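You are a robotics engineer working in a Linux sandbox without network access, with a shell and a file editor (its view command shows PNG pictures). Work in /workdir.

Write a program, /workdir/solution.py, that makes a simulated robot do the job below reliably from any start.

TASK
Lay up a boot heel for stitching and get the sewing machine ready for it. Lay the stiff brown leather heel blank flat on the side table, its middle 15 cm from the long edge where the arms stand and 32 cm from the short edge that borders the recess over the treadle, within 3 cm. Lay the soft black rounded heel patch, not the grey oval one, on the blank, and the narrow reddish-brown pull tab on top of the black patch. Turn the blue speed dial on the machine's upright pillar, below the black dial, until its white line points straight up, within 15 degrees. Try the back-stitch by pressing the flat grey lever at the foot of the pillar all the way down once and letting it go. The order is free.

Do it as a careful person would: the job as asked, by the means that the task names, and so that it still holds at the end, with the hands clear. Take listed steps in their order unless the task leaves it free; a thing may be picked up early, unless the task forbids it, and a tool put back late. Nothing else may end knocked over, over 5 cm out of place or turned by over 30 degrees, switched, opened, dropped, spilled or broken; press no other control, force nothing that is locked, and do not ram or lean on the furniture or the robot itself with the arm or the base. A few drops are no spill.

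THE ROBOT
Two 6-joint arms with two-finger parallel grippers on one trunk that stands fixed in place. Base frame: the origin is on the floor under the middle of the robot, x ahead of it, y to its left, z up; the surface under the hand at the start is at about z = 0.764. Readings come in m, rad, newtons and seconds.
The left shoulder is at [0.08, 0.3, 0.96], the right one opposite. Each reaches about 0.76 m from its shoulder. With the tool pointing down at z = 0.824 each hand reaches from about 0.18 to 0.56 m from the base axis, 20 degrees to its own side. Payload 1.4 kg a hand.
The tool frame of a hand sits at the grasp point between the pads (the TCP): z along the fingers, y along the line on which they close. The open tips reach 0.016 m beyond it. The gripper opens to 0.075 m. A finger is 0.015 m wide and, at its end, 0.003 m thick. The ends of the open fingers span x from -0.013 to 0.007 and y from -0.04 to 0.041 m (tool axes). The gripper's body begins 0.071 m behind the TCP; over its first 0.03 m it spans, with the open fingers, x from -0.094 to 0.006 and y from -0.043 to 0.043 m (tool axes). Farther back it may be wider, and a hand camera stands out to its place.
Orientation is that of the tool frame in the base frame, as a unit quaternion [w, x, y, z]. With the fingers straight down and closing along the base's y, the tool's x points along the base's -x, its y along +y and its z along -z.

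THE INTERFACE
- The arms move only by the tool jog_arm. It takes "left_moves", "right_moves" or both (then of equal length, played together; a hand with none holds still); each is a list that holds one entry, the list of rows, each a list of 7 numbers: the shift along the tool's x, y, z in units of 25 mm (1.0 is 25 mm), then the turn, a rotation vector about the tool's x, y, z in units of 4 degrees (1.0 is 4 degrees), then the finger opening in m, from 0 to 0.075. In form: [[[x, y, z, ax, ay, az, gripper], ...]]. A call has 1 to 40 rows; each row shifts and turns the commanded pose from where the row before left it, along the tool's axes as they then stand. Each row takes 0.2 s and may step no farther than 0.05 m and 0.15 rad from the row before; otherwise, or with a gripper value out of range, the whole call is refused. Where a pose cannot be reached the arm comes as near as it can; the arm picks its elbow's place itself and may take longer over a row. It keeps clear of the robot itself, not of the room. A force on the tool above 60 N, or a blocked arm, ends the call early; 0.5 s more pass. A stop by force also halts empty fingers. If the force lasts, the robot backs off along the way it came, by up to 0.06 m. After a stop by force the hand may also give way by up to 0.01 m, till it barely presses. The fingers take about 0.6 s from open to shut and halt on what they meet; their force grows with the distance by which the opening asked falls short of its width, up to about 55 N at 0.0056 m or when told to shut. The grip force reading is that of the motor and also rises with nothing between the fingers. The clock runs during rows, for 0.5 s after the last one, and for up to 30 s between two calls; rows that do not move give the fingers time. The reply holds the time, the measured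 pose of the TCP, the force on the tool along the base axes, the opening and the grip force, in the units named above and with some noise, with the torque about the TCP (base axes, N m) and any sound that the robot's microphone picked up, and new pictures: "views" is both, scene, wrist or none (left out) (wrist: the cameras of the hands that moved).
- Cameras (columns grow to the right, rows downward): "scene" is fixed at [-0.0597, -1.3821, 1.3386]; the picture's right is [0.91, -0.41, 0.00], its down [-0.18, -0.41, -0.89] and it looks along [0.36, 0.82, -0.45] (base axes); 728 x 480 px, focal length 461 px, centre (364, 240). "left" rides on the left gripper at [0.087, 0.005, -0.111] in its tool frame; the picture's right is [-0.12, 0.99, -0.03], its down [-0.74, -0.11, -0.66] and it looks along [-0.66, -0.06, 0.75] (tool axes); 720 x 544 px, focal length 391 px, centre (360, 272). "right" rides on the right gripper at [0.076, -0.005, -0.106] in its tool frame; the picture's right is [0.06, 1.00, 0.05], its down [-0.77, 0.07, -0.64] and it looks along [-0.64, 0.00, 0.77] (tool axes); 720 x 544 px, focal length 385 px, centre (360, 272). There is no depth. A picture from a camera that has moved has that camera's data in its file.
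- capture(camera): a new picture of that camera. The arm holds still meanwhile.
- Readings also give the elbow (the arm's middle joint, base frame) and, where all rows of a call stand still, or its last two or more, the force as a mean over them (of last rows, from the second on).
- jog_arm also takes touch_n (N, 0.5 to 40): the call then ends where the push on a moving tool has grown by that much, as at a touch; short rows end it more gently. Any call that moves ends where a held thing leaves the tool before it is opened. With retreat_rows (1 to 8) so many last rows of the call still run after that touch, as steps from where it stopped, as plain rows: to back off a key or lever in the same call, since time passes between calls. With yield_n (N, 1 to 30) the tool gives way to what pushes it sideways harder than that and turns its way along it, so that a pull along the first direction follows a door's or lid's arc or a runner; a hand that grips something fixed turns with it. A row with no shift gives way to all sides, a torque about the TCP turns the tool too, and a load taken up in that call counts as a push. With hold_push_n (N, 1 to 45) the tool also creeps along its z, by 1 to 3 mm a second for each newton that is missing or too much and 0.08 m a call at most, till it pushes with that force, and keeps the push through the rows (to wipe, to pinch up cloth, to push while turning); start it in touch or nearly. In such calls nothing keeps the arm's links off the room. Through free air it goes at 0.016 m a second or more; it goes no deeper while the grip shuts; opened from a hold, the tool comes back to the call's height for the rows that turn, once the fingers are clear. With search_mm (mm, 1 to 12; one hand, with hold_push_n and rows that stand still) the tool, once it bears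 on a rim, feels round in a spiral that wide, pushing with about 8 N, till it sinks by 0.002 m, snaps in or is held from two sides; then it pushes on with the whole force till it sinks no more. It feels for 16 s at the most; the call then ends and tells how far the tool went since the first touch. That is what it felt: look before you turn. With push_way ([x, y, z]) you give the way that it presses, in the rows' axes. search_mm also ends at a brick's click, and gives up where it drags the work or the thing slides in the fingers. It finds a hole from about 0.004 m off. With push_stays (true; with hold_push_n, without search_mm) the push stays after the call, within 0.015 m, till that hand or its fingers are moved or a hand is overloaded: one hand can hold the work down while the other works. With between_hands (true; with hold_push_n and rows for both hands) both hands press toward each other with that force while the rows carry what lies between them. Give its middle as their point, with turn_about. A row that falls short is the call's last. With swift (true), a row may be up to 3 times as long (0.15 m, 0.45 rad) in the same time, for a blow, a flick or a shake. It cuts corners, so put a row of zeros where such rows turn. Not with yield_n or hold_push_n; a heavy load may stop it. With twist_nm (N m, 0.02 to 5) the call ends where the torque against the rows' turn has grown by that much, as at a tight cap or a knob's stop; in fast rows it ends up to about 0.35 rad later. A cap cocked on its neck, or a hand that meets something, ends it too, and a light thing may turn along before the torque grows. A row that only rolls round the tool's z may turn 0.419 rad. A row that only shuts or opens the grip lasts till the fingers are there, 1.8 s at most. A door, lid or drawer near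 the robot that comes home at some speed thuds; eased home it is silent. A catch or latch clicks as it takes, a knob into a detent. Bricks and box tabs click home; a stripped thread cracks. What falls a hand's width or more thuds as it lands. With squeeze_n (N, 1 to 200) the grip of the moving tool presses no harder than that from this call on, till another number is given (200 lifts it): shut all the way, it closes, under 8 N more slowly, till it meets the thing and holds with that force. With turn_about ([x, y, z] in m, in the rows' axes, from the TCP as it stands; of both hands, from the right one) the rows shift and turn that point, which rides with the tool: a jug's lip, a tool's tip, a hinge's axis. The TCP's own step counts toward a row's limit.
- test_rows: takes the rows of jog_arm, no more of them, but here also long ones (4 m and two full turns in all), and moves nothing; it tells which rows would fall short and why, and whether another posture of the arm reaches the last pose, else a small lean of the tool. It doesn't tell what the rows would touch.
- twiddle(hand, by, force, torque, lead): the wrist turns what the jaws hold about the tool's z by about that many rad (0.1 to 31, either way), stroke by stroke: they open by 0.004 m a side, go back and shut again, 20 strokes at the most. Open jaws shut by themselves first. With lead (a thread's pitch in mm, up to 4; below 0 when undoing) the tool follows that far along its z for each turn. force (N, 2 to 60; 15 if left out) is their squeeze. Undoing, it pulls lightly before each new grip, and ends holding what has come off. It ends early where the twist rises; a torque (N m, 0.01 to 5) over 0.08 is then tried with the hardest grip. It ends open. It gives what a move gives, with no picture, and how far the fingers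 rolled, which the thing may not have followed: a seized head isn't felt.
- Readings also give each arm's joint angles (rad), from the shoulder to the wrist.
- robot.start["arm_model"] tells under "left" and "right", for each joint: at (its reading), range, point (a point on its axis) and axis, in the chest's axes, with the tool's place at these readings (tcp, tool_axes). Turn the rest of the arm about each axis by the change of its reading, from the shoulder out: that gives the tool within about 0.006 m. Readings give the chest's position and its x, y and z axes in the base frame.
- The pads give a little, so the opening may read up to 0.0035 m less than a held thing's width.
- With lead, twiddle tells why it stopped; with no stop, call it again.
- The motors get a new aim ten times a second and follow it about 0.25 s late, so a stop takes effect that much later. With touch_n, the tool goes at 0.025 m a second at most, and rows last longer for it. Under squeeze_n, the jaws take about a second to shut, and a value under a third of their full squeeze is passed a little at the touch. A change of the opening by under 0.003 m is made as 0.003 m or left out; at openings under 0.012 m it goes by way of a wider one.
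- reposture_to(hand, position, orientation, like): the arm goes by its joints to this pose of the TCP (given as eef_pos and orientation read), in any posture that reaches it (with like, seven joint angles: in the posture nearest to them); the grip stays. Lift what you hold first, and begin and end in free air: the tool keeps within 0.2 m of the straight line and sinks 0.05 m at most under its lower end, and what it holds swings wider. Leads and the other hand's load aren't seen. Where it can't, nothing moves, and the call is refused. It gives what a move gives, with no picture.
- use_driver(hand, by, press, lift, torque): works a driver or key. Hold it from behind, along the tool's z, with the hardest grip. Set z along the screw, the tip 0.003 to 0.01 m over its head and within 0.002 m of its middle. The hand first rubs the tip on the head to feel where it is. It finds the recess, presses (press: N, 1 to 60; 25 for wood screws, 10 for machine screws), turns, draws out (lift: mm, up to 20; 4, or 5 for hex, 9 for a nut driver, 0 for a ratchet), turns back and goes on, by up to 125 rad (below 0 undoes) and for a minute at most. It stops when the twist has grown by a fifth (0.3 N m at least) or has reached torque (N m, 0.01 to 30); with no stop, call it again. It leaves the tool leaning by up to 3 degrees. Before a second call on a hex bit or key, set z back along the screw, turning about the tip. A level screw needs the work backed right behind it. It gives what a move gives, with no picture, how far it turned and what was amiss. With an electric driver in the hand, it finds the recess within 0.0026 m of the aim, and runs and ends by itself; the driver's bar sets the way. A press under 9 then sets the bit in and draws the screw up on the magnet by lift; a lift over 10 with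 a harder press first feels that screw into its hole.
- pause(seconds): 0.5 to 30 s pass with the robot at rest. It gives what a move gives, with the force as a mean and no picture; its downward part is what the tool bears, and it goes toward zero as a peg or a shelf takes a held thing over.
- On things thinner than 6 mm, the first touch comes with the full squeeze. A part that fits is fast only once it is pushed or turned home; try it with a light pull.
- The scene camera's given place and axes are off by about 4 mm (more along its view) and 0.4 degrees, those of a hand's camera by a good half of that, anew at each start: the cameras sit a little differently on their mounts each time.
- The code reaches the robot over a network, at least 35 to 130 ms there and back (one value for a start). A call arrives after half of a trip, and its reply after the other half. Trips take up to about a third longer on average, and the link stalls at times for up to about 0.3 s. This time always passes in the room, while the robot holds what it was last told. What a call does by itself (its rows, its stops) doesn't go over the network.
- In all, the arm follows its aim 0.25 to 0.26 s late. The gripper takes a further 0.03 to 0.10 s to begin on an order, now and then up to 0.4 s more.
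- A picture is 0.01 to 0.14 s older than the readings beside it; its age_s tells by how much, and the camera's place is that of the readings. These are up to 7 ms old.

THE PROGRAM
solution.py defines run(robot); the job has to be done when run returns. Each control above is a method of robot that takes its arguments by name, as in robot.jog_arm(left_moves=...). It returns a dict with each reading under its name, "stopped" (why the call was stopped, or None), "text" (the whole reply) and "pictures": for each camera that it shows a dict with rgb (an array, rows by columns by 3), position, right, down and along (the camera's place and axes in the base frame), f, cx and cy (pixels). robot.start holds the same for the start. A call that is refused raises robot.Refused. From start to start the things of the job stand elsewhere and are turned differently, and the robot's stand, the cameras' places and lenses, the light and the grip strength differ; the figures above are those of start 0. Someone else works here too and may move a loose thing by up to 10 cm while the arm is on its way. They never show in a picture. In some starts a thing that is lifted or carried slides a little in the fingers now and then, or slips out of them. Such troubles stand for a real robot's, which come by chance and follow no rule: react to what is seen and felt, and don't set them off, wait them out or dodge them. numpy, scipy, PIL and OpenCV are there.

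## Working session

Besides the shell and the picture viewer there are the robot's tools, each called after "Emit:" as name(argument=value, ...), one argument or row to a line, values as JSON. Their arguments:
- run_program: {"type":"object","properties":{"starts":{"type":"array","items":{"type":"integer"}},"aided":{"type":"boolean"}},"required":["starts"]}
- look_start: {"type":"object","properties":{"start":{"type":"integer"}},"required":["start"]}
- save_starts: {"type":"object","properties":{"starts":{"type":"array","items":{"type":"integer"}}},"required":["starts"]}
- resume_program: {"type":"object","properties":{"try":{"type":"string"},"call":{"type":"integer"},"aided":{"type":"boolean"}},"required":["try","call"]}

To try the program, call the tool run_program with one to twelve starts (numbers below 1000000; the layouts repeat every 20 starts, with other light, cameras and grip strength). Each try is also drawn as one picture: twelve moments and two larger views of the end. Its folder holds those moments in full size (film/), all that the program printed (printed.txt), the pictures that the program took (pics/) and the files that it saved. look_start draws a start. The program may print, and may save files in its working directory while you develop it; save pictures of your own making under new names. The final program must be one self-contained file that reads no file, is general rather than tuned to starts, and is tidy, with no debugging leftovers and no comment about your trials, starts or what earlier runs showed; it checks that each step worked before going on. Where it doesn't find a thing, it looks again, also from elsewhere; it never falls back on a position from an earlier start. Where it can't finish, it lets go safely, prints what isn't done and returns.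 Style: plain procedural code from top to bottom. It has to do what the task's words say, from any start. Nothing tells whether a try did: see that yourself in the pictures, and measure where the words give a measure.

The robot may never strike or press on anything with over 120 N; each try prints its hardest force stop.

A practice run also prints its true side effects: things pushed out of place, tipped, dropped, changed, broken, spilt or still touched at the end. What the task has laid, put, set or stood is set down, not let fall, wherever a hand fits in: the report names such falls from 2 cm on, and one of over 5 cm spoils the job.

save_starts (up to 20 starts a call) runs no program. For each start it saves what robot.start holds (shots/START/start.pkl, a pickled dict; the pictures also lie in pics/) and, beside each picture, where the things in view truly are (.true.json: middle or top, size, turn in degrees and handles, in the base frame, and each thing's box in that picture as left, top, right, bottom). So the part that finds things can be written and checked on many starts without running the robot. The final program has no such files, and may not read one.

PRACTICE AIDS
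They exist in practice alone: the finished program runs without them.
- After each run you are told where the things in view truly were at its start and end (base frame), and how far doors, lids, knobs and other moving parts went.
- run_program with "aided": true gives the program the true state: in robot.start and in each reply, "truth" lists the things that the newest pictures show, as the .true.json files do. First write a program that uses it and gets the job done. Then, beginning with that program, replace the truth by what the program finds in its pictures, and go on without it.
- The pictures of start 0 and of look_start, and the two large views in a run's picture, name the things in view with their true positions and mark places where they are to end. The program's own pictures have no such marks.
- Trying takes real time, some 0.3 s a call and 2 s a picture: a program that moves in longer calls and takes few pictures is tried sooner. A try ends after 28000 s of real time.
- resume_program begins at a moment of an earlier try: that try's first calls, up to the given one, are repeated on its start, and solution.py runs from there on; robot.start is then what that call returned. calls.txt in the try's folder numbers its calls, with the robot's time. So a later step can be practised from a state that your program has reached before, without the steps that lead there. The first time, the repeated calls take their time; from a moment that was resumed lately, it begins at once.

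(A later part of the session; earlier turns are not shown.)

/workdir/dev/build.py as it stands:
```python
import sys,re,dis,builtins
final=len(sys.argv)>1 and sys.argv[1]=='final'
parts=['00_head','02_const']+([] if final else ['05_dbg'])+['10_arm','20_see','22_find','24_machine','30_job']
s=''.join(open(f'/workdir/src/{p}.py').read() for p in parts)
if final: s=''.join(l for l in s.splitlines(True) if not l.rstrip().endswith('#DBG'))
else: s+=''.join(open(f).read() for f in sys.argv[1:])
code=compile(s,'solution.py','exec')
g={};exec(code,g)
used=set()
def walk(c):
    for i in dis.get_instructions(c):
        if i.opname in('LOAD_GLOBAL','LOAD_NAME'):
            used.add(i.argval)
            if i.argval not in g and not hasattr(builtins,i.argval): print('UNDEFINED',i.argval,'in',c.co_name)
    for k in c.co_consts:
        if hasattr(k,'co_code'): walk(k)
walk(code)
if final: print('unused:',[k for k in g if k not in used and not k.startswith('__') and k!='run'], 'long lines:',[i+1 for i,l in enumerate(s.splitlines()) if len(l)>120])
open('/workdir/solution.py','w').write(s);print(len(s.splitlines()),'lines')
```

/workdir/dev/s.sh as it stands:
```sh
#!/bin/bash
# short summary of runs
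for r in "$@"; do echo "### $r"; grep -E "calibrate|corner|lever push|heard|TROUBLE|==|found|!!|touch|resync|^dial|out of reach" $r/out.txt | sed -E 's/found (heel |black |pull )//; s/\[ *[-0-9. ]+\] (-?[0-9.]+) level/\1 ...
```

Emit:
run_program(
  starts=[415,315,419,202],
  aided=true,
)

```text
start 415: the program ran to its end; ended at 116 s after 70 calls; force stops 0; side effects: none; picture: runs/021_start415/film.png
truly, at the start (base frame, m): speed dial middle [0.587, 0.142, 0.938], turned to 55.0 degrees (shut -60.0, open 60.0); reverse lever middle [0.558, 0.201, 0.84], turned to -0.0 degrees (shut 0.0, open 14.0); flat heel counter blank middle [0.262, 0.038, 0.765], turned -5.0 degrees; front of the side table top [0.218, -0.543, 0.763], turned -95.0 degrees; black heel patch middle [0.47, -0.023, 0.764], its own corners [[0.429, 0.01, 0.764], [0.424, -0.049, 0.764], [0.511, -0.049, 0.764], [0.515, -0.005, 0.764]], 100% lying open; brown pull tab middle [0.461, -0.233, 0.764], its own corners [[0.4, -0.214, 0.764], [0.398, -0.241, 0.764], [0.522, -0.252, 0.764], [0.524, -0.225, 0.764]], 100% lying open; boot buckle middle [0.583, -0.426, 0.825], turned -59.0 degrees; grey toe patch middle [0.203, -0.421, 0.764], its own corners [[0.161, -0.388, 0.764], [0.161, -0.454, 0.764], [0.246, -0.444, 0.764], [0.246, -0.399, 0.764]], 100% lying open; stitch length dial middle [0.589, 0.172, 1.023], turned to 0.0 degrees (shut -60.0, open 60.0); boot buckle middle [0.667, -0.384, 0.829], turned -75.0 degrees; spare boot upper middle [0.643, -0.467, 0.791], its own corners [[0.394, -0.397, 0.768], [0.381, -0.645, 0.764], [0.891, -0.546, 0.764], [0.783, -0.332, 0.764]], 93% lying open; red bobbin middle [0.594, -0.059, 0.772], turned -100.0 degrees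; white bobbin middle [0.635, -0.066, 0.772], turned -100.0 degrees; knee lifter middle [0.547, 0.264, 0.563], turned to -0.0 degrees (shut 0.0, open 14.0); grey bobbin middle [0.6, -0.021, 0.772], turned -100.0 degrees; black bobbin middle [0.607, 0.016, 0.772], turned -100.0 degrees
truly, at the end (base frame, m): speed dial middle [0.587, 0.142, 0.938], turned to 55.0 degrees (shut -60.0, open 60.0); reverse lever middle [0.558, 0.201, 0.84], turned to -0.0 degrees (shut 0.0, open 14.0); flat heel counter blank middle [0.262, 0.038, 0.765], turned -5.0 degrees; front of the side table top [0.218, -0.543, 0.763], turned -95.0 degrees; black heel patch middle [0.47, -0.023, 0.764], its own corners [[0.429, 0.01, 0.764], [0.424, -0.049, 0.764], [0.511, -0.049, 0.764], [0.515, -0.005, 0.764]], 100% lying open; brown pull tab middle [0.461, -0.233, 0.764], its own corners [[0.4, -0.214, 0.764], [0.398, -0.241, 0.764], [0.522, -0.252, 0.764], [0.524, -0.225, 0.764]], 100% lying open; grey toe patch middle [0.203, -0.421, 0.764], its own corners [[0.161, -0.388, 0.764], [0.161, -0.454, 0.764], [0.246, -0.444, 0.764], [0.246, -0.399, 0.764]], 100% lying open; boot buckle middle [0.583, -0.426, 0.825], turned -59.0 degrees; spare boot upper middle [0.643, -0.467, 0.791], its own corners [[0.394, -0.397, 0.768], [0.381, -0.645, 0.764], [0.891, -0.546, 0.764], [0.783, -0.332, 0.764]], 93% lying open; boot buckle middle [0.667, -0.384, 0.829], turned -75.0 degrees; black buckle strap middle [0.448, -0.714, 0.764], its own corners [[0.369, -0.693, 0.764], [0.367, -0.721, 0.764], [0.527, -0.734, 0.764], [0.53, -0.708, 0.764]], 100% lying open; stitch length dial middle [0.589, 0.172, 1.023], turned to 0.0 degrees (shut -60.0, open 60.0); boot buckle middle [0.578, 0.678, 0.814],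 turned -61.0 degrees; boot upper at the machine middle [0.64, 0.636, 0.781], its own corners [[0.415, 0.71, 0.709], [0.389, 0.46, 0.722], [0.886, 0.552, 0.768], [0.781, 0.768, 0.764]], 93% lying open; tan test scrap middle [0.41, -0.801, 0.764], its own corners [[0.372, -0.756, 0.764], [0.358, -0.828, 0.764], [0.45, -0.841, 0.764], [0.462, -0.779, 0.764]], 100% lying open
truly, parts that move: speed dial turns from -60 (shut) to 60 (open) degrees: 55 at the start, 55 to 55 on the way, 55 at the end; reverse lever turns from 0 (shut) to 14 (open) degrees: -0 at the start, -0 to 14 on the way, -0 at the end; stitch length dial turns from -60 (shut) to 60 (open) degrees: 0 at the start, 0 to 0 on the way, 0 at the end; knee lifter turns from 0 (shut) to 14 (open) degrees: -0 at the start, -0 to -0 on the way, -0 at the end; winder spindle turns from 0 (shut) to 360 (open) degrees: 0 at the start, 0 to 0 on the way, 0 at the end; green winder key slides from 0 (shut) to 2 (open) mm: -0 at the start, -0 to -0 on the way, -0 at the end; handwheel turns from 0 (shut) to 360 (open) degrees: 0 at the start, 0 to 0 on the way, 0 at the end; hook cover turns from 0 (shut) to 120 (open) degrees: -0 at the start, -0 to -0 on the way, -0 at the end
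All done.

start 315: the program ran to its end; ended at 130 s after 78 calls; force stops 0; side effects: none; picture: runs/021_start315/film.png
truly, at the start (base frame, m): speed dial middle [0.587, 0.142, 0.938], turned to 55.0 degrees (shut -60.0, open 60.0); reverse lever middle [0.558, 0.201, 0.84], turned to -0.0 degrees (shut 0.0, open 14.0); flat heel counter blank middle [0.262, 0.038, 0.765], turned -5.0 degrees; front of the side table top [0.218, -0.543, 0.763], turned -95.0 degrees; black heel patch middle [0.47, -0.023, 0.764], its own corners [[0.429, 0.01, 0.764], [0.424, -0.049, 0.764], [0.511, -0.049, 0.764], [0.515, -0.005, 0.764]], 100% lying open; brown pull tab middle [0.461, -0.233, 0.764], its own corners [[0.4, -0.214, 0.764], [0.398, -0.241, 0.764], [0.522, -0.252, 0.764], [0.524, -0.225, 0.764]], 100% lying open; boot buckle middle [0.583, -0.426, 0.825], turned -59.0 degrees; grey toe patch middle [0.203, -0.421, 0.764], its own corners [[0.161, -0.388, 0.764], [0.161, -0.454, 0.764], [0.246, -0.444, 0.764], [0.246, -0.399, 0.764]], 100% lying open; stitch length dial middle [0.589, 0.172, 1.023], turned to 0.0 degrees (shut -60.0, open 60.0); boot buckle middle [0.667, -0.384, 0.829], turned -75.0 degrees; spare boot upper middle [0.643, -0.467, 0.791], its own corners [[0.394, -0.397, 0.768], [0.381, -0.645, 0.764], [0.891, -0.546, 0.764], [0.783, -0.332, 0.764]], 93% lying open; red bobbin middle [0.594, -0.059, 0.772], turned -100.0 degrees; white bobbin middle [0.635, -0.066, 0.772], turned -100.0 degrees; knee lifter middle [0.547, 0.264, 0.563], turned to -0.0 degrees (shut 0.0, open 14.0); grey bobbin middle [0.6, -0.021, 0.772], turned -100.0 degrees; black bobbin middle [0.607, 0.016, 0.772], turned -100.0 degrees
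truly, at the end (base frame, m): speed dial middle [0.587, 0.142, 0.938], turned to 55.0 degrees (shut -60.0, open 60.0); reverse lever middle [0.558, 0.201, 0.84], turned to -0.0 degrees (shut 0.0, open 14.0); flat heel counter blank middle [0.262, 0.038, 0.765], turned -5.0 degrees; front of the side table top [0.218, -0.543, 0.763], turned -95.0 degrees; black heel patch middle [0.47, -0.023, 0.764], its own corners [[0.429, 0.01, 0.764], [0.424, -0.049, 0.764], [0.511, -0.049, 0.764], [0.515, -0.005, 0.764]], 100% lying open; brown pull tab middle [0.461, -0.233, 0.764], its own corners [[0.4, -0.214, 0.764], [0.398, -0.241, 0.764], [0.522, -0.252, 0.764], [0.524, -0.225, 0.764]], 100% lying open; grey toe patch middle [0.203, -0.421, 0.764], its own corners [[0.161, -0.388, 0.764], [0.161, -0.454, 0.764], [0.246, -0.444, 0.764], [0.246, -0.399, 0.764]], 100% lying open; boot buckle middle [0.583, -0.426, 0.825], turned -59.0 degrees; spare boot upper middle [0.643, -0.467, 0.791], its own corners [[0.394, -0.397, 0.768], [0.381, -0.645, 0.764], [0.891, -0.546, 0.764], [0.783, -0.332, 0.764]], 93% lying open; boot buckle middle [0.667, -0.384, 0.829], turned -75.0 degrees; stitch length dial middle [0.589, 0.172, 1.023], turned to 0.0 degrees (shut -60.0, open 60.0); black buckle strap middle [0.448, -0.714, 0.764], its own corners [[0.369, -0.693, 0.764], [0.367, -0.721, 0.764], [0.527, -0.734, 0.764], [0.53, -0.708, 0.764]], 100% lying open; boot upper at the machine middle [0.64, 0.636, 0.781], its own corners [[0.415, 0.71, 0.709], [0.389, 0.46, 0.722], [0.886, 0.552, 0.768], [0.781, 0.768, 0.764]], 93% lying open; tan test scrap middle [0.41, -0.801, 0.764], its own corners [[0.372, -0.756, 0.764], [0.358, -0.828, 0.764], [0.45, -0.841, 0.764], [0.462, -0.779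, 0.764]], 100% lying open
truly, parts that move: speed dial turns from -60 (shut) to 60 (open) degrees: 55 at the start, 55 to 55 on the way, 55 at the end; reverse lever turns from 0 (shut) to 14 (open) degrees: -0 at the start, -0 to 14 on the way, -0 at the end; stitch length dial turns from -60 (shut) to 60 (open) degrees: 0 at the start, 0 to 0 on the way, 0 at the end; knee lifter turns from 0 (shut) to 14 (open) degrees: -0 at the start, -0 to -0 on the way, -0 at the end; winder spindle turns from 0 (shut) to 360 (open) degrees: 0 at the start, 0 to 0 on the way, 0 at the end; green winder key slides from 0 (shut) to 2 (open) mm: -0 at the start, -0 to -0 on the way, -0 at the end; handwheel turns from 0 (shut) to 360 (open) degrees: 0 at the start, 0 to 0 on the way, 0 at the end; hook cover turns from 0 (shut) to 120 (open) degrees: -0 at the start, -0 to -0 on the way, -0 at the end
All done.

start 419: the program ran to its end; ended at 101 s after 56 calls; force stops 0; side effects: none; picture: runs/021_start419/film.png
truly, at the start (base frame, m): speed dial middle [0.663, 0.073, 0.935], turned to 55.0 degrees (shut -60.0, open 60.0); reverse lever middle [0.631, 0.131, 0.837], turned to -0.0 degrees (shut 0.0, open 14.0); flat heel counter blank middle [0.357, -0.042, 0.762], turned -2.0 degrees; front of the side table top [0.328, -0.629, 0.76], turned -92.0 degrees; black heel patch middle [0.554, -0.098, 0.761], its own corners [[0.512, -0.066, 0.761], [0.51, -0.126, 0.761], [0.597, -0.121, 0.761], [0.598, -0.078, 0.761]], 100% lying open; brown pull tab middle [0.556, -0.308, 0.761], its own corners [[0.494, -0.292, 0.761], [0.493, -0.319, 0.761], [0.618, -0.324, 0.761], [0.619, -0.297, 0.761]], 100% lying open; grey toe patch middle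 [0.308, -0.508, 0.761], its own corners [[0.264, -0.477, 0.761], [0.267, -0.544, 0.761], [0.352, -0.529, 0.761], [0.35, -0.484, 0.761]], 100% lying open; winder spindle middle [0.699, -0.248, 0.822], turned to 0.0 degrees (shut 0.0, open 360.0); green winder key middle [0.689, -0.188, 0.819], slid to -0.0 (shut 0.0, open 0.002); boot buckle middle [0.688, -0.494, 0.822], turned -56.0 degrees; stitch length dial middle [0.663, 0.103, 1.02], turned to 0.0 degrees (shut -60.0, open 60.0); grey bobbin middle [0.694, -0.085, 0.769], turned -92.0 degrees; boot buckle middle [0.627, 0.608, 0.811], turned -58.0 degrees; boot upper at the machine middle [0.692, 0.569, 0.778], its own corners [[0.463, 0.632, 0.706], [0.449, 0.381, 0.719], [0.941, 0.497, 0.765], [0.826, 0.708, 0.761]], 93% lying open; red bobbin dish middle [0.715, -0.086, 0.767], turned -92.0 degrees; boot buckle middle [0.769, -0.448, 0.826], turned -72.0 degrees
truly, at the end (base frame, m): speed dial middle [0.663, 0.073, 0.935], turned to 55.0 degrees (shut -60.0, open 60.0); reverse lever middle [0.631, 0.131, 0.837], turned to -0.0 degrees (shut 0.0, open 14.0); flat heel counter blank middle [0.357, -0.042, 0.762], turned -2.0 degrees; front of the side table top [0.328, -0.629, 0.76], turned -92.0 degrees; black heel patch middle [0.554, -0.098, 0.761], its own corners [[0.512, -0.066, 0.761], [0.51, -0.126, 0.761], [0.597, -0.121, 0.761], [0.598, -0.078, 0.761]], 100% lying open; brown pull tab middle [0.556, -0.308, 0.761], its own corners [[0.494, -0.292, 0.761], [0.493, -0.319, 0.761], [0.618, -0.324, 0.761], [0.619, -0.297, 0.761]], 100% lying open; grey toe patch middle [0.308, -0.508, 0.761], its own corners [[0.264, -0.477, 0.761], [0.267, -0.544, 0.761], [0.352, -0.529, 0.761], [0.35, -0.484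, 0.761]], 100% lying open; boot buckle middle [0.627, 0.608, 0.811], turned -58.0 degrees; boot buckle middle [0.688, -0.494, 0.822], turned -56.0 degrees; boot upper at the machine middle [0.692, 0.569, 0.778], its own corners [[0.463, 0.632, 0.706], [0.449, 0.381, 0.719], [0.941, 0.497, 0.765], [0.826, 0.708, 0.761]], 93% lying open; winder spindle middle [0.699, -0.248, 0.822], turned to 0.0 degrees (shut 0.0, open 360.0); spare boot upper middle [0.75, -0.532, 0.788], its own corners [[0.498, -0.474, 0.765], [0.497, -0.723, 0.761], [1.001, -0.599, 0.761], [0.883, -0.391, 0.761]], 93% lying open
truly, parts that move: speed dial turns from -60 (shut) to 60 (open) degrees: 55 at the start, 55 to 55 on the way, 55 at the end; reverse lever turns from 0 (shut) to 14 (open) degrees: -0 at the start, -0 to 14 on the way, -0 at the end; winder spindle turns from 0 (shut) to 360 (open) degrees: 0 at the start, 0 to 0 on the way, 0 at the end; green winder key slides from 0 (shut) to 2 (open) mm: -0 at the start, -0 to -0 on the way, -0 at the end; stitch length dial turns from -60 (shut) to 60 (open) degrees: 0 at the start, 0 to 0 on the way, 0 at the end; power switch turns from -12 (shut) to 12 (open) degrees: 12 at the start, 12 to 12 on the way, 12 at the end; handwheel turns from 0 (shut) to 360 (open) degrees: 0 at the start, 0 to 0 on the way, 0 at the end; hook cover turns from 0 (shut) to 120 (open) degrees: -0 at the start, -0 to -0 on the way, -0 at the end
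All done.

start 202: the program ran to its end; ended at 104 s after 60 calls; force stops 0; side effects: none; picture: runs/021_start202/film.png
truly, at the start (base frame, m): speed dial middle [0.609, 0.238, 0.944], turned to 55.0 degrees (shut -60.0, open 60.0); reverse lever middle [0.569, 0.291, 0.845], turned to -0.0 degrees (shut 0.0, open 14.0); flat heel counter blank middle [0.366, -0.071, 0.77], turned 6.0 degrees; front of the side table top [0.379, -0.505, 0.768], turned -84.0 degrees; black heel patch middle [0.526, 0.053, 0.769], its own corners [[0.48, 0.078, 0.769], [0.486, 0.019, 0.769], [0.571, 0.036, 0.769], [0.567, 0.079, 0.769]], 100% lying open; brown pull tab middle [0.558, -0.155, 0.769], its own corners [[0.494, -0.148, 0.769], [0.497, -0.175, 0.769], [0.622, -0.161, 0.769], [0.619, -0.135, 0.769]], 100% lying open; grey toe patch middle [0.342, -0.389, 0.769], its own corners [[0.293, -0.364, 0.769], [0.306, -0.43, 0.769], [0.388, -0.403, 0.769], [0.379, -0.359, 0.769]], 100% lying open; stitch length dial middle [0.605, 0.268, 1.028], turned to 0.0 degrees (shut -60.0, open 60.0); boot buckle middle [0.715, -0.32, 0.831], turned -48.0 degrees; power switch middle [0.593, 0.223, 1.131], turned to 12.0 degrees (shut -12.0, open 12.0); red bobbin dish middle [0.65, 0.083, 0.775], turned -70.0 degrees; knee lifter middle [0.546, 0.35, 0.568], turned to -0.0 degrees (shut 0.0, open 14.0); empty bobbin middle [0.669, 0.09, 0.777], turned -70.0 degrees; red bobbin middle [0.643, 0.04, 0.777], turned -70.0 degrees; winder spindle middle [0.69, -0.075, 0.83], turned to 0.0 degrees (shut 0.0, open 360.0); spare boot upper middle [0.782, -0.348, 0.796], its own corners [[0.524, -0.328, 0.774], [0.56, -0.574, 0.77], [1.04, -0.378, 0.77], [0.894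, -0.189, 0.769]], 93% lying open
truly, at the end (base frame, m): speed dial middle [0.609, 0.238, 0.944], turned to 55.0 degrees (shut -60.0, open 60.0); reverse lever middle [0.569, 0.291, 0.845], turned to -0.0 degrees (shut 0.0, open 14.0); flat heel counter blank middle [0.366, -0.071, 0.77], turned 6.0 degrees; front of the side table top [0.379, -0.505, 0.768], turned -84.0 degrees; black heel patch middle [0.526, 0.053, 0.769], its own corners [[0.48, 0.078, 0.769], [0.486, 0.019, 0.769], [0.571, 0.036, 0.769], [0.567, 0.079, 0.769]], 100% lying open; brown pull tab middle [0.558, -0.155, 0.769], its own corners [[0.494, -0.148, 0.769], [0.497, -0.175, 0.769], [0.622, -0.161, 0.769], [0.619, -0.135, 0.769]], 100% lying open; grey toe patch middle [0.342, -0.389, 0.769], its own corners [[0.293, -0.364, 0.769], [0.306, -0.43, 0.769], [0.388, -0.403, 0.769], [0.379, -0.359, 0.769]], 100% lying open; stitch length dial middle [0.605, 0.268, 1.028], turned to 0.0 degrees (shut -60.0, open 60.0); hook cover middle [0.615, 0.593, 0.934], turned to -0.0 degrees (shut 0.0, open 120.0); power switch middle [0.593, 0.223, 1.131], turned to 12.0 degrees (shut -12.0, open 12.0); boot upper at the machine middle [0.566, 0.733, 0.786], its own corners [[0.33, 0.762, 0.714], [0.353, 0.512, 0.728], [0.822, 0.698, 0.773], [0.678, 0.89, 0.769]], 93% lying open; black buckle strap middle [0.639, -0.629, 0.769], its own corners [[0.557, -0.623, 0.769], [0.56, -0.651, 0.769], [0.72, -0.633, 0.769], [0.717, -0.607, 0.769]], 100% lying open; boot buckle middle [0.715, -0.32, 0.831], turned -48.0 degrees
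truly, parts that move: speed dial turns from -60 (shut) to 60 (open) degrees: 55 at the start, 55 to 55 on the way, 55 at the end; reverse lever turns from 0 (shut) to 14 (open) degrees: -0 at the start, -0 to 14 on the way, -0 at the end; stitch length dial turns from -60 (shut) to 60 (open) degrees: 0 at the start, 0 to 0 on the way, 0 at the end; power switch turns from -12 (shut) to 12 (open) degrees: 12 at the start, 12 to 12 on the way, 12 at the end; knee lifter turns from 0 (shut) to 14 (open) degrees: -0 at the start, -0 to -0 on the way, -0 at the end; winder spindle turns from 0 (shut) to 360 (open) degrees: 0 at the start, 0 to 0 on the way, 0 at the end; green winder key slides from 0 (shut) to 2 (open) mm: -0 at the start, -0 to -0 on the way, -0 at the end; hook cover turns from 0 (shut) to 120 (open) degrees: -0 at the start, -0 to -0 on the way, -0 at the end
All done.
```

```bash
cd /workdir && dev/s.sh runs/021*; grep -h "lever contrast" runs/021*/out.txt; for r in runs/021*; do grep "lever push" $r/out.txt | tail -1; done
```

```text
### runs/021_start202
cal 6, 5, 2 w2.8;corner .64 .176 .202 6.000000000000001 goal .3586 -.1006; tab .84 8 err -2. 1. ; patch .85 4 err . 1. ; blank .79 4 err -2. 3. 6.0;cal 6, 8, 4, 3 w3.6;D55.4;L0:4.4(3.2N);L1.5:7.7;L3:21.6(4.9N);L5:30.6(7.3N); !! 54 heard: thud;L8:39.3(11.8N);L12:40.0(14.5N);!! lever home .53;
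### runs/021_start315
cal 8, 10, 4 w3.9;corner .61 .16 .192 -7.0 goal .2699 -.1439; tab .90 -8 err 1. -1. ; patch .86 -8 err 2. -1. ; blank .81 -8 err 2. 4. -5.0;cal 9, 13, 4, 2 w3.8;D55.5;L0:27.8(3.0N); !! 69 heard: thud;L1.5:39.1;L3:38.9(4.0N);L5:40.3(8.0N);!! lever home .53;
### runs/021_start415
cal 4, 6, 2 w2.4;corner .51 .156 .192 -7.0 goal .2659 -.1439; tab .85 -8 err -1. -1. ; patch .82 -8 err . -1. ; blank .66 -8 err . 4. -5.0;cal 5, 10, 2 w2.4;D54.9;L0:3.2(3.8N);L1.5:4.2;L3:4.7(8.3N);L5:5.5(8.9N);L8:6.2(11.7N);L12:9.1(14.5N);L16:16.3(19.1N);L20:24.0(22.8N);L24:38.2(28.3N);L28:43.3(32.3N);L31:48.5(34.7N); !! 64 heard: thud;L34:52.8(39.7N);L37:55.1(41.9N);!! lever home .53;
### runs/021_start419
cal 6, 2, 3 w2.8;corner .78 .222 .094 -1.0 goal .3664 -.2286; tab .86 0 err 2. 4. ; patch .89 0 err -2. 4. ; blank .78 -4 err -3. 2. -2.0;cal 10, 6, 3, 2 w3.9;D53.8;L0:6.6(2.6N);L1.5:15.4;L3:30.8(2.8N); !! 50 heard: thud;L5:35.1(7.5N);L8:35.7(9.9N);!! lever home .53;
lever contrast 2.15 [-3.5 -2.   0. ]
lever contrast 2.09 [-7.  -1.5  0. ]
lever contrast 2.02 [-6.5 -1.5  0. ]
lever contrast 2.02 [ 4. -2.  0.]
lever push 12 travel 40.0 [-0.5779 -0.5937] [-6.1, -0.5, 14.5]
lever push 5 travel 40.3 [2.8806 1.703 ] [-5.0, 0.8, 8.0]
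lever push 37 travel 55.1 [-8.5974 -2.909 ] [-13.9, 1.6, 41.9]
lever push 8 travel 35.7 [-0.3012 -1.8582] [-1.6, -0.9, 9.9]
```

```bash
cd /workdir
cat > dev/fb.py <<'EOF'

_calibrate, _look_down, CNT = calibrate, look_down, [0, 0]
def calibrate(*a):
    CNT[0] += 1
    r = _calibrate(*a)
    return None if CNT[0] == 1 else r
def look_down(*a):
    CNT[1] += 1
    v = _look_down(*a)
    return None if CNT[1] <= 3 else v
EOF
python3 dev/build.py dev/fb.py
```

```text
1051 lines
```

Emit:
run_program(
  starts=[117],
  aided=true,
)

```text
start 117: the program ran to its end; ended at 305 s after 156 calls; force stops 0; side effects: none; picture: runs/022_start117/film.png
truly, at the start (base frame, m): speed dial middle [0.573, 0.231, 0.927], turned to 55.0 degrees (shut -60.0, open 60.0); reverse lever middle [0.535, 0.286, 0.829], turned to -0.0 degrees (shut 0.0, open 14.0); flat heel counter blank middle [0.365, 0.15, 0.754], turned 4.0 degrees; front of the side table top [0.314, -0.502, 0.752], turned -86.0 degrees; black heel patch middle [0.483, 0.05, 0.753], its own corners [[0.438, 0.077, 0.753], [0.442, 0.018, 0.753], [0.528, 0.031, 0.753], [0.525, 0.075, 0.753]], 100% lying open; brown pull tab middle [0.507, -0.159, 0.753], its own corners [[0.444, -0.15, 0.753], [0.445, -0.176, 0.753], [0.57, -0.168, 0.753], [0.568, -0.141, 0.753]], 100% lying open; grey toe patch middle [0.281, -0.384, 0.753], its own corners [[0.234, -0.358, 0.753], [0.244, -0.424, 0.753], [0.327, -0.4, 0.753], [0.32, -0.356, 0.753]], 100% lying open; stitch length dial middle [0.57, 0.261, 1.012], turned to 0.0 degrees (shut -60.0, open 60.0); boot buckle middle [0.658, -0.33, 0.814], turned -50.0 degrees; power switch middle [0.557, 0.217, 1.115], turned to 12.0 degrees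 (shut -12.0, open 12.0); spare boot upper middle [0.723, -0.361, 0.78], its own corners [[0.466, -0.33, 0.757], [0.492, -0.578, 0.753], [0.98, -0.401, 0.753], [0.841, -0.207, 0.753]], 93% lying open; winder spindle middle [0.642, -0.085, 0.813], turned to 0.0 degrees (shut 0.0, open 360.0); boot buckle middle [0.734, -0.276, 0.817], turned -66.0 degrees; empty bobbin middle [0.684, 0.122, 0.761], turned -78.0 degrees; grey bobbin middle [0.651, 0.076, 0.761], turned -78.0 degrees; handwheel middle [0.636, 0.162, 1.127], turned to 0.0 degrees (shut 0.0, open 360.0)
truly, at the end (base frame, m): speed dial middle [0.573, 0.231, 0.927], turned to -2.0 degrees (shut -60.0, open 60.0); reverse lever middle [0.535, 0.286, 0.829], turned to -0.0 degrees (shut 0.0, open 14.0); flat heel counter blank middle [0.307, -0.094, 0.754], turned 3.0 degrees; front of the side table top [0.314, -0.502, 0.752], turned -86.0 degrees; black heel patch middle [0.311, -0.095, 0.757], its own corners [[0.268, -0.066, 0.757], [0.268, -0.125, 0.757], [0.355, -0.117, 0.757], [0.355, -0.073, 0.757]], 100% lying open; brown pull tab middle [0.309, -0.097, 0.759], its own corners [[0.246, -0.083, 0.759], [0.246, -0.11, 0.759], [0.371, -0.11, 0.759], [0.371, -0.084, 0.758]], 100% lying open; grey toe patch middle [0.281, -0.384, 0.753], its own corners [[0.234, -0.358, 0.753], [0.244, -0.424, 0.753], [0.327, -0.4, 0.753], [0.32, -0.356, 0.753]], 100% lying open; stitch length dial middle [0.57, 0.261, 1.012], turned to 0.0 degrees (shut -60.0, open 60.0); power switch middle [0.557, 0.217, 1.115], turned to 12.0 degrees (shut -12.0, open 12.0); boot buckle middle [0.658, -0.33, 0.814], turned -50.0 degrees; black buckle strap middle [0.569, -0.636, 0.753], its own corners [[0.487, -0.627, 0.753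], [0.489, -0.655, 0.753], [0.65, -0.643, 0.753], [0.648, -0.618, 0.753]], 100% lying open; boot upper at the machine middle [0.55, 0.727, 0.77], its own corners [[0.315, 0.766, 0.697], [0.328, 0.515, 0.711], [0.805, 0.682, 0.757], [0.668, 0.88, 0.753]], 93% lying open; spare boot upper middle [0.723, -0.361, 0.78], its own corners [[0.466, -0.33, 0.757], [0.492, -0.578, 0.753], [0.98, -0.401, 0.753], [0.841, -0.207, 0.753]], 93% lying open; tan test scrap middle [0.545, -0.728, 0.753], its own corners [[0.5, -0.689, 0.753], [0.497, -0.762, 0.753], [0.59, -0.761, 0.753], [0.592, -0.698, 0.753]], 100% lying open; foot lifter lever middle [0.65, 0.68, 1.062], turned to 0.0 degrees (shut 0.0, open 60.0); handwheel middle [0.636, 0.162, 1.127], turned to 0.0 degrees (shut 0.0, open 360.0)
truly, parts that move: speed dial turns from -60 (shut) to 60 (open) degrees: 55 at the start, -2 to 55 on the way, -2 at the end; reverse lever turns from 0 (shut) to 14 (open) degrees: -0 at the start, -0 to 14 on the way, -0 at the end; stitch length dial turns from -60 (shut) to 60 (open) degrees: 0 at the start, 0 to 0 on the way, 0 at the end; power switch turns from -12 (shut) to 12 (open) degrees: 12 at the start, 12 to 12 on the way, 12 at the end; winder spindle turns from 0 (shut) to 360 (open) degrees: 0 at the start, 0 to 0 on the way, 0 at the end; handwheel turns from 0 (shut) to 360 (open) degrees: 0 at the start, 0 to 0 on the way, 0 at the end; green winder key slides from 0 (shut) to 2 (open) mm: -0 at the start, -0 to -0 on the way, -0 at the end; foot lifter lever turns from 0 (shut) to 60 (open) degrees: 0 at the start, 0 to 0 on the way, 0 at the end
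All done.
```

```bash
cd /workdir && dev/s.sh runs/022*; awk '{printf "%s", ($4=="capture"?"C":($4=="jog_arm"?".":"R"))} END{print ""}' runs/022*/calls.txt
```

```text
### runs/022_start117
cal 6, 4, 4 w2.1;cal 12, 10, 7 w2.6;corner .64 .142 .212 3.0000000000000004 goal .3085 -.0997; tab .91 4 err 1. 1. ; patch .88 4 err 1. -. ; blank .85 4 err 1. 4. 4.0;cal 15, 13, 10 w8.1;cal 15, 13, 9 w2.8;D55.1;D54.2;D-1.1;L0:35.3(1.7N); !! 77 heard: thud;L1.5:38.7;L3:39.6(6.8N);L5:40.1(10.6N);!! lever home .53
== 0 heel blank -> .3085 -.0997 None left lean 0; blank .97 4 err .3 -1.3 4.0;touch -.9;vor;vor; blank .97 0 err 1. 2. 3.0
== 1 black patch -> .308 -.092 heel blank left lean 9; patch .97 4 err .6 -.9 ;touch -.7; blank .69 3 err 1.2 -3.4 3.0; patch .89 -0 err -2.3 1.2 ; blank .68 2 err -2.2 1.6 3.0
== 2 pull tab -> .3087 -.0938 black patch right lean 9; tab .95 3 err 1.3 -1.7 ;touch -1.2; patch .57 0 err .4 1.6 ; tab .85 -1 err -2.1 .4 ; patch .76 -0 err -1.4 -.6 ; blank .61 2 err -.7 -.2 3.0;
..C.C.C.C.C.C.C.C.C.C.C.C.C.C.C.C.C.C..C.C.C.C.C.C.C.......C.C.......................C............C.C.C.C.C.C.C.C.C.C..C......C..........C.C......C.......C.
```

```bash
cd /workdir && python3 dev/build.py final && cp solution.py dev/solution_023.py && grep -n "DBG\|say(\|truth\|open(" solution.py; grep -n "def press_home" -A 56 solution.py
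```

```text
unused: [] long lines: []
983 lines
677:def press_home(arm, touch, axes, way):
678-    """Press down from a touch, harder and harder. Tells whether the lever came "home", fell "short" or was "missed"."""
679-    travels, enough, deep = [], np.inf, 0.8 * LEVER_TRAVEL
680-    for push in LEVER_PUSHES:
681-        sounds = arm["sounds"]
682-        try:
683-            sink(arm, touch[:2], axes, push * way, touch[2] - LEVER_TRAVEL - 0.014 - 0.0006 * push)
684-        except Trouble:
685-            return "home" if arm["stopped"] and max(travels + [touch[2] - tool(arm)[0][2]]) > deep else "missed"
686-        travels.append(touch[2] - tool(arm)[0][2])
687-        if travels[-1] > deep:
688-            # The lever's spring gives way to 10 N more; its stop does not, and is often heard as well.
689-            give = travels[-1] - np.interp(push - 10, LEVER_PUSHES[:len(travels)], travels, left=0.0)
690-            if give < 0.007 or push >= enough:
691-                return "home"
692-            if arm["sounds"] > sounds:
693-                enough = push + 3
694-        if np.linalg.norm(chain(arm, arm["command"])[0] - chain(arm, arm["joints"])[0]) > MOST_LEAD:
695-            break
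696-    if enough < np.inf:
697-        return "home"
698-    return "short" if travels[-1] > deep else "missed"
699-
700-
701-def try_lever(arm, table):
702-    """Press the back-stitch lever's free end down to its stop with shut fingers, once, and let it come up again."""
703-    frame = turn(UP * table["yaw"])
704-    face = table["dial"] if "dial" in table else sight_dial(arm, table)[0]
705-    around = face + frame @ LEVER_FROM_DIAL
706-    for lean in (0.53, 0.59, 0.65, 0.72):  # as upright as the reach and the machine's pillar allow
707-        axes = aim(table["yaw"], lean)
708-        if fits(arm, around + 0.06 * UP, axes):
709-            break
710-    for shift in ([-0.025, 0.0, 0.06], [-0.05, -0.03, 0.07], [-0.05, 0.02, 0.07]):
711-        if table.get("lever") in ("home", "short"):
712-            break
713-        move(arm, around + frame @ shift, axes)
714-        mark = find_lever(look(arm), around)
715-        if mark is None:
716-            continue
717-        touch = np.r_[(mark - axes[:, 2] * FINGERTIP[2])[:2], mark[2] + TIP_DROP]
718-        fingers(arm, 0.0)
719-        move(arm, touch + 0.012 * UP, axes, 0.01)
720-        move(arm, touch - 0.004 * UP, axes, 0.005)
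721-        table["lever"] = press_home(arm, touch, axes, frame @ LEVER_WAY)
722-        move(arm, touch + 0.04 * UP, axes, 0.008)
723-        fingers(arm, WIDE)
724-        resync(arm)
725-    move(arm, around + frame @ [-0.13, -0.05, 0.1], axes)
726-    if table.get("lever") != "home":
727-        raise Trouble("the back-stitch lever could not be pressed all the way down")
728-
729-
730-# ---------------------------------------------------------------- laying up the heel
731-
732-def leans(xy):
733-    """Leans of the tool, the best for this spot first: tips in near the arms, tips out far from them."""
```

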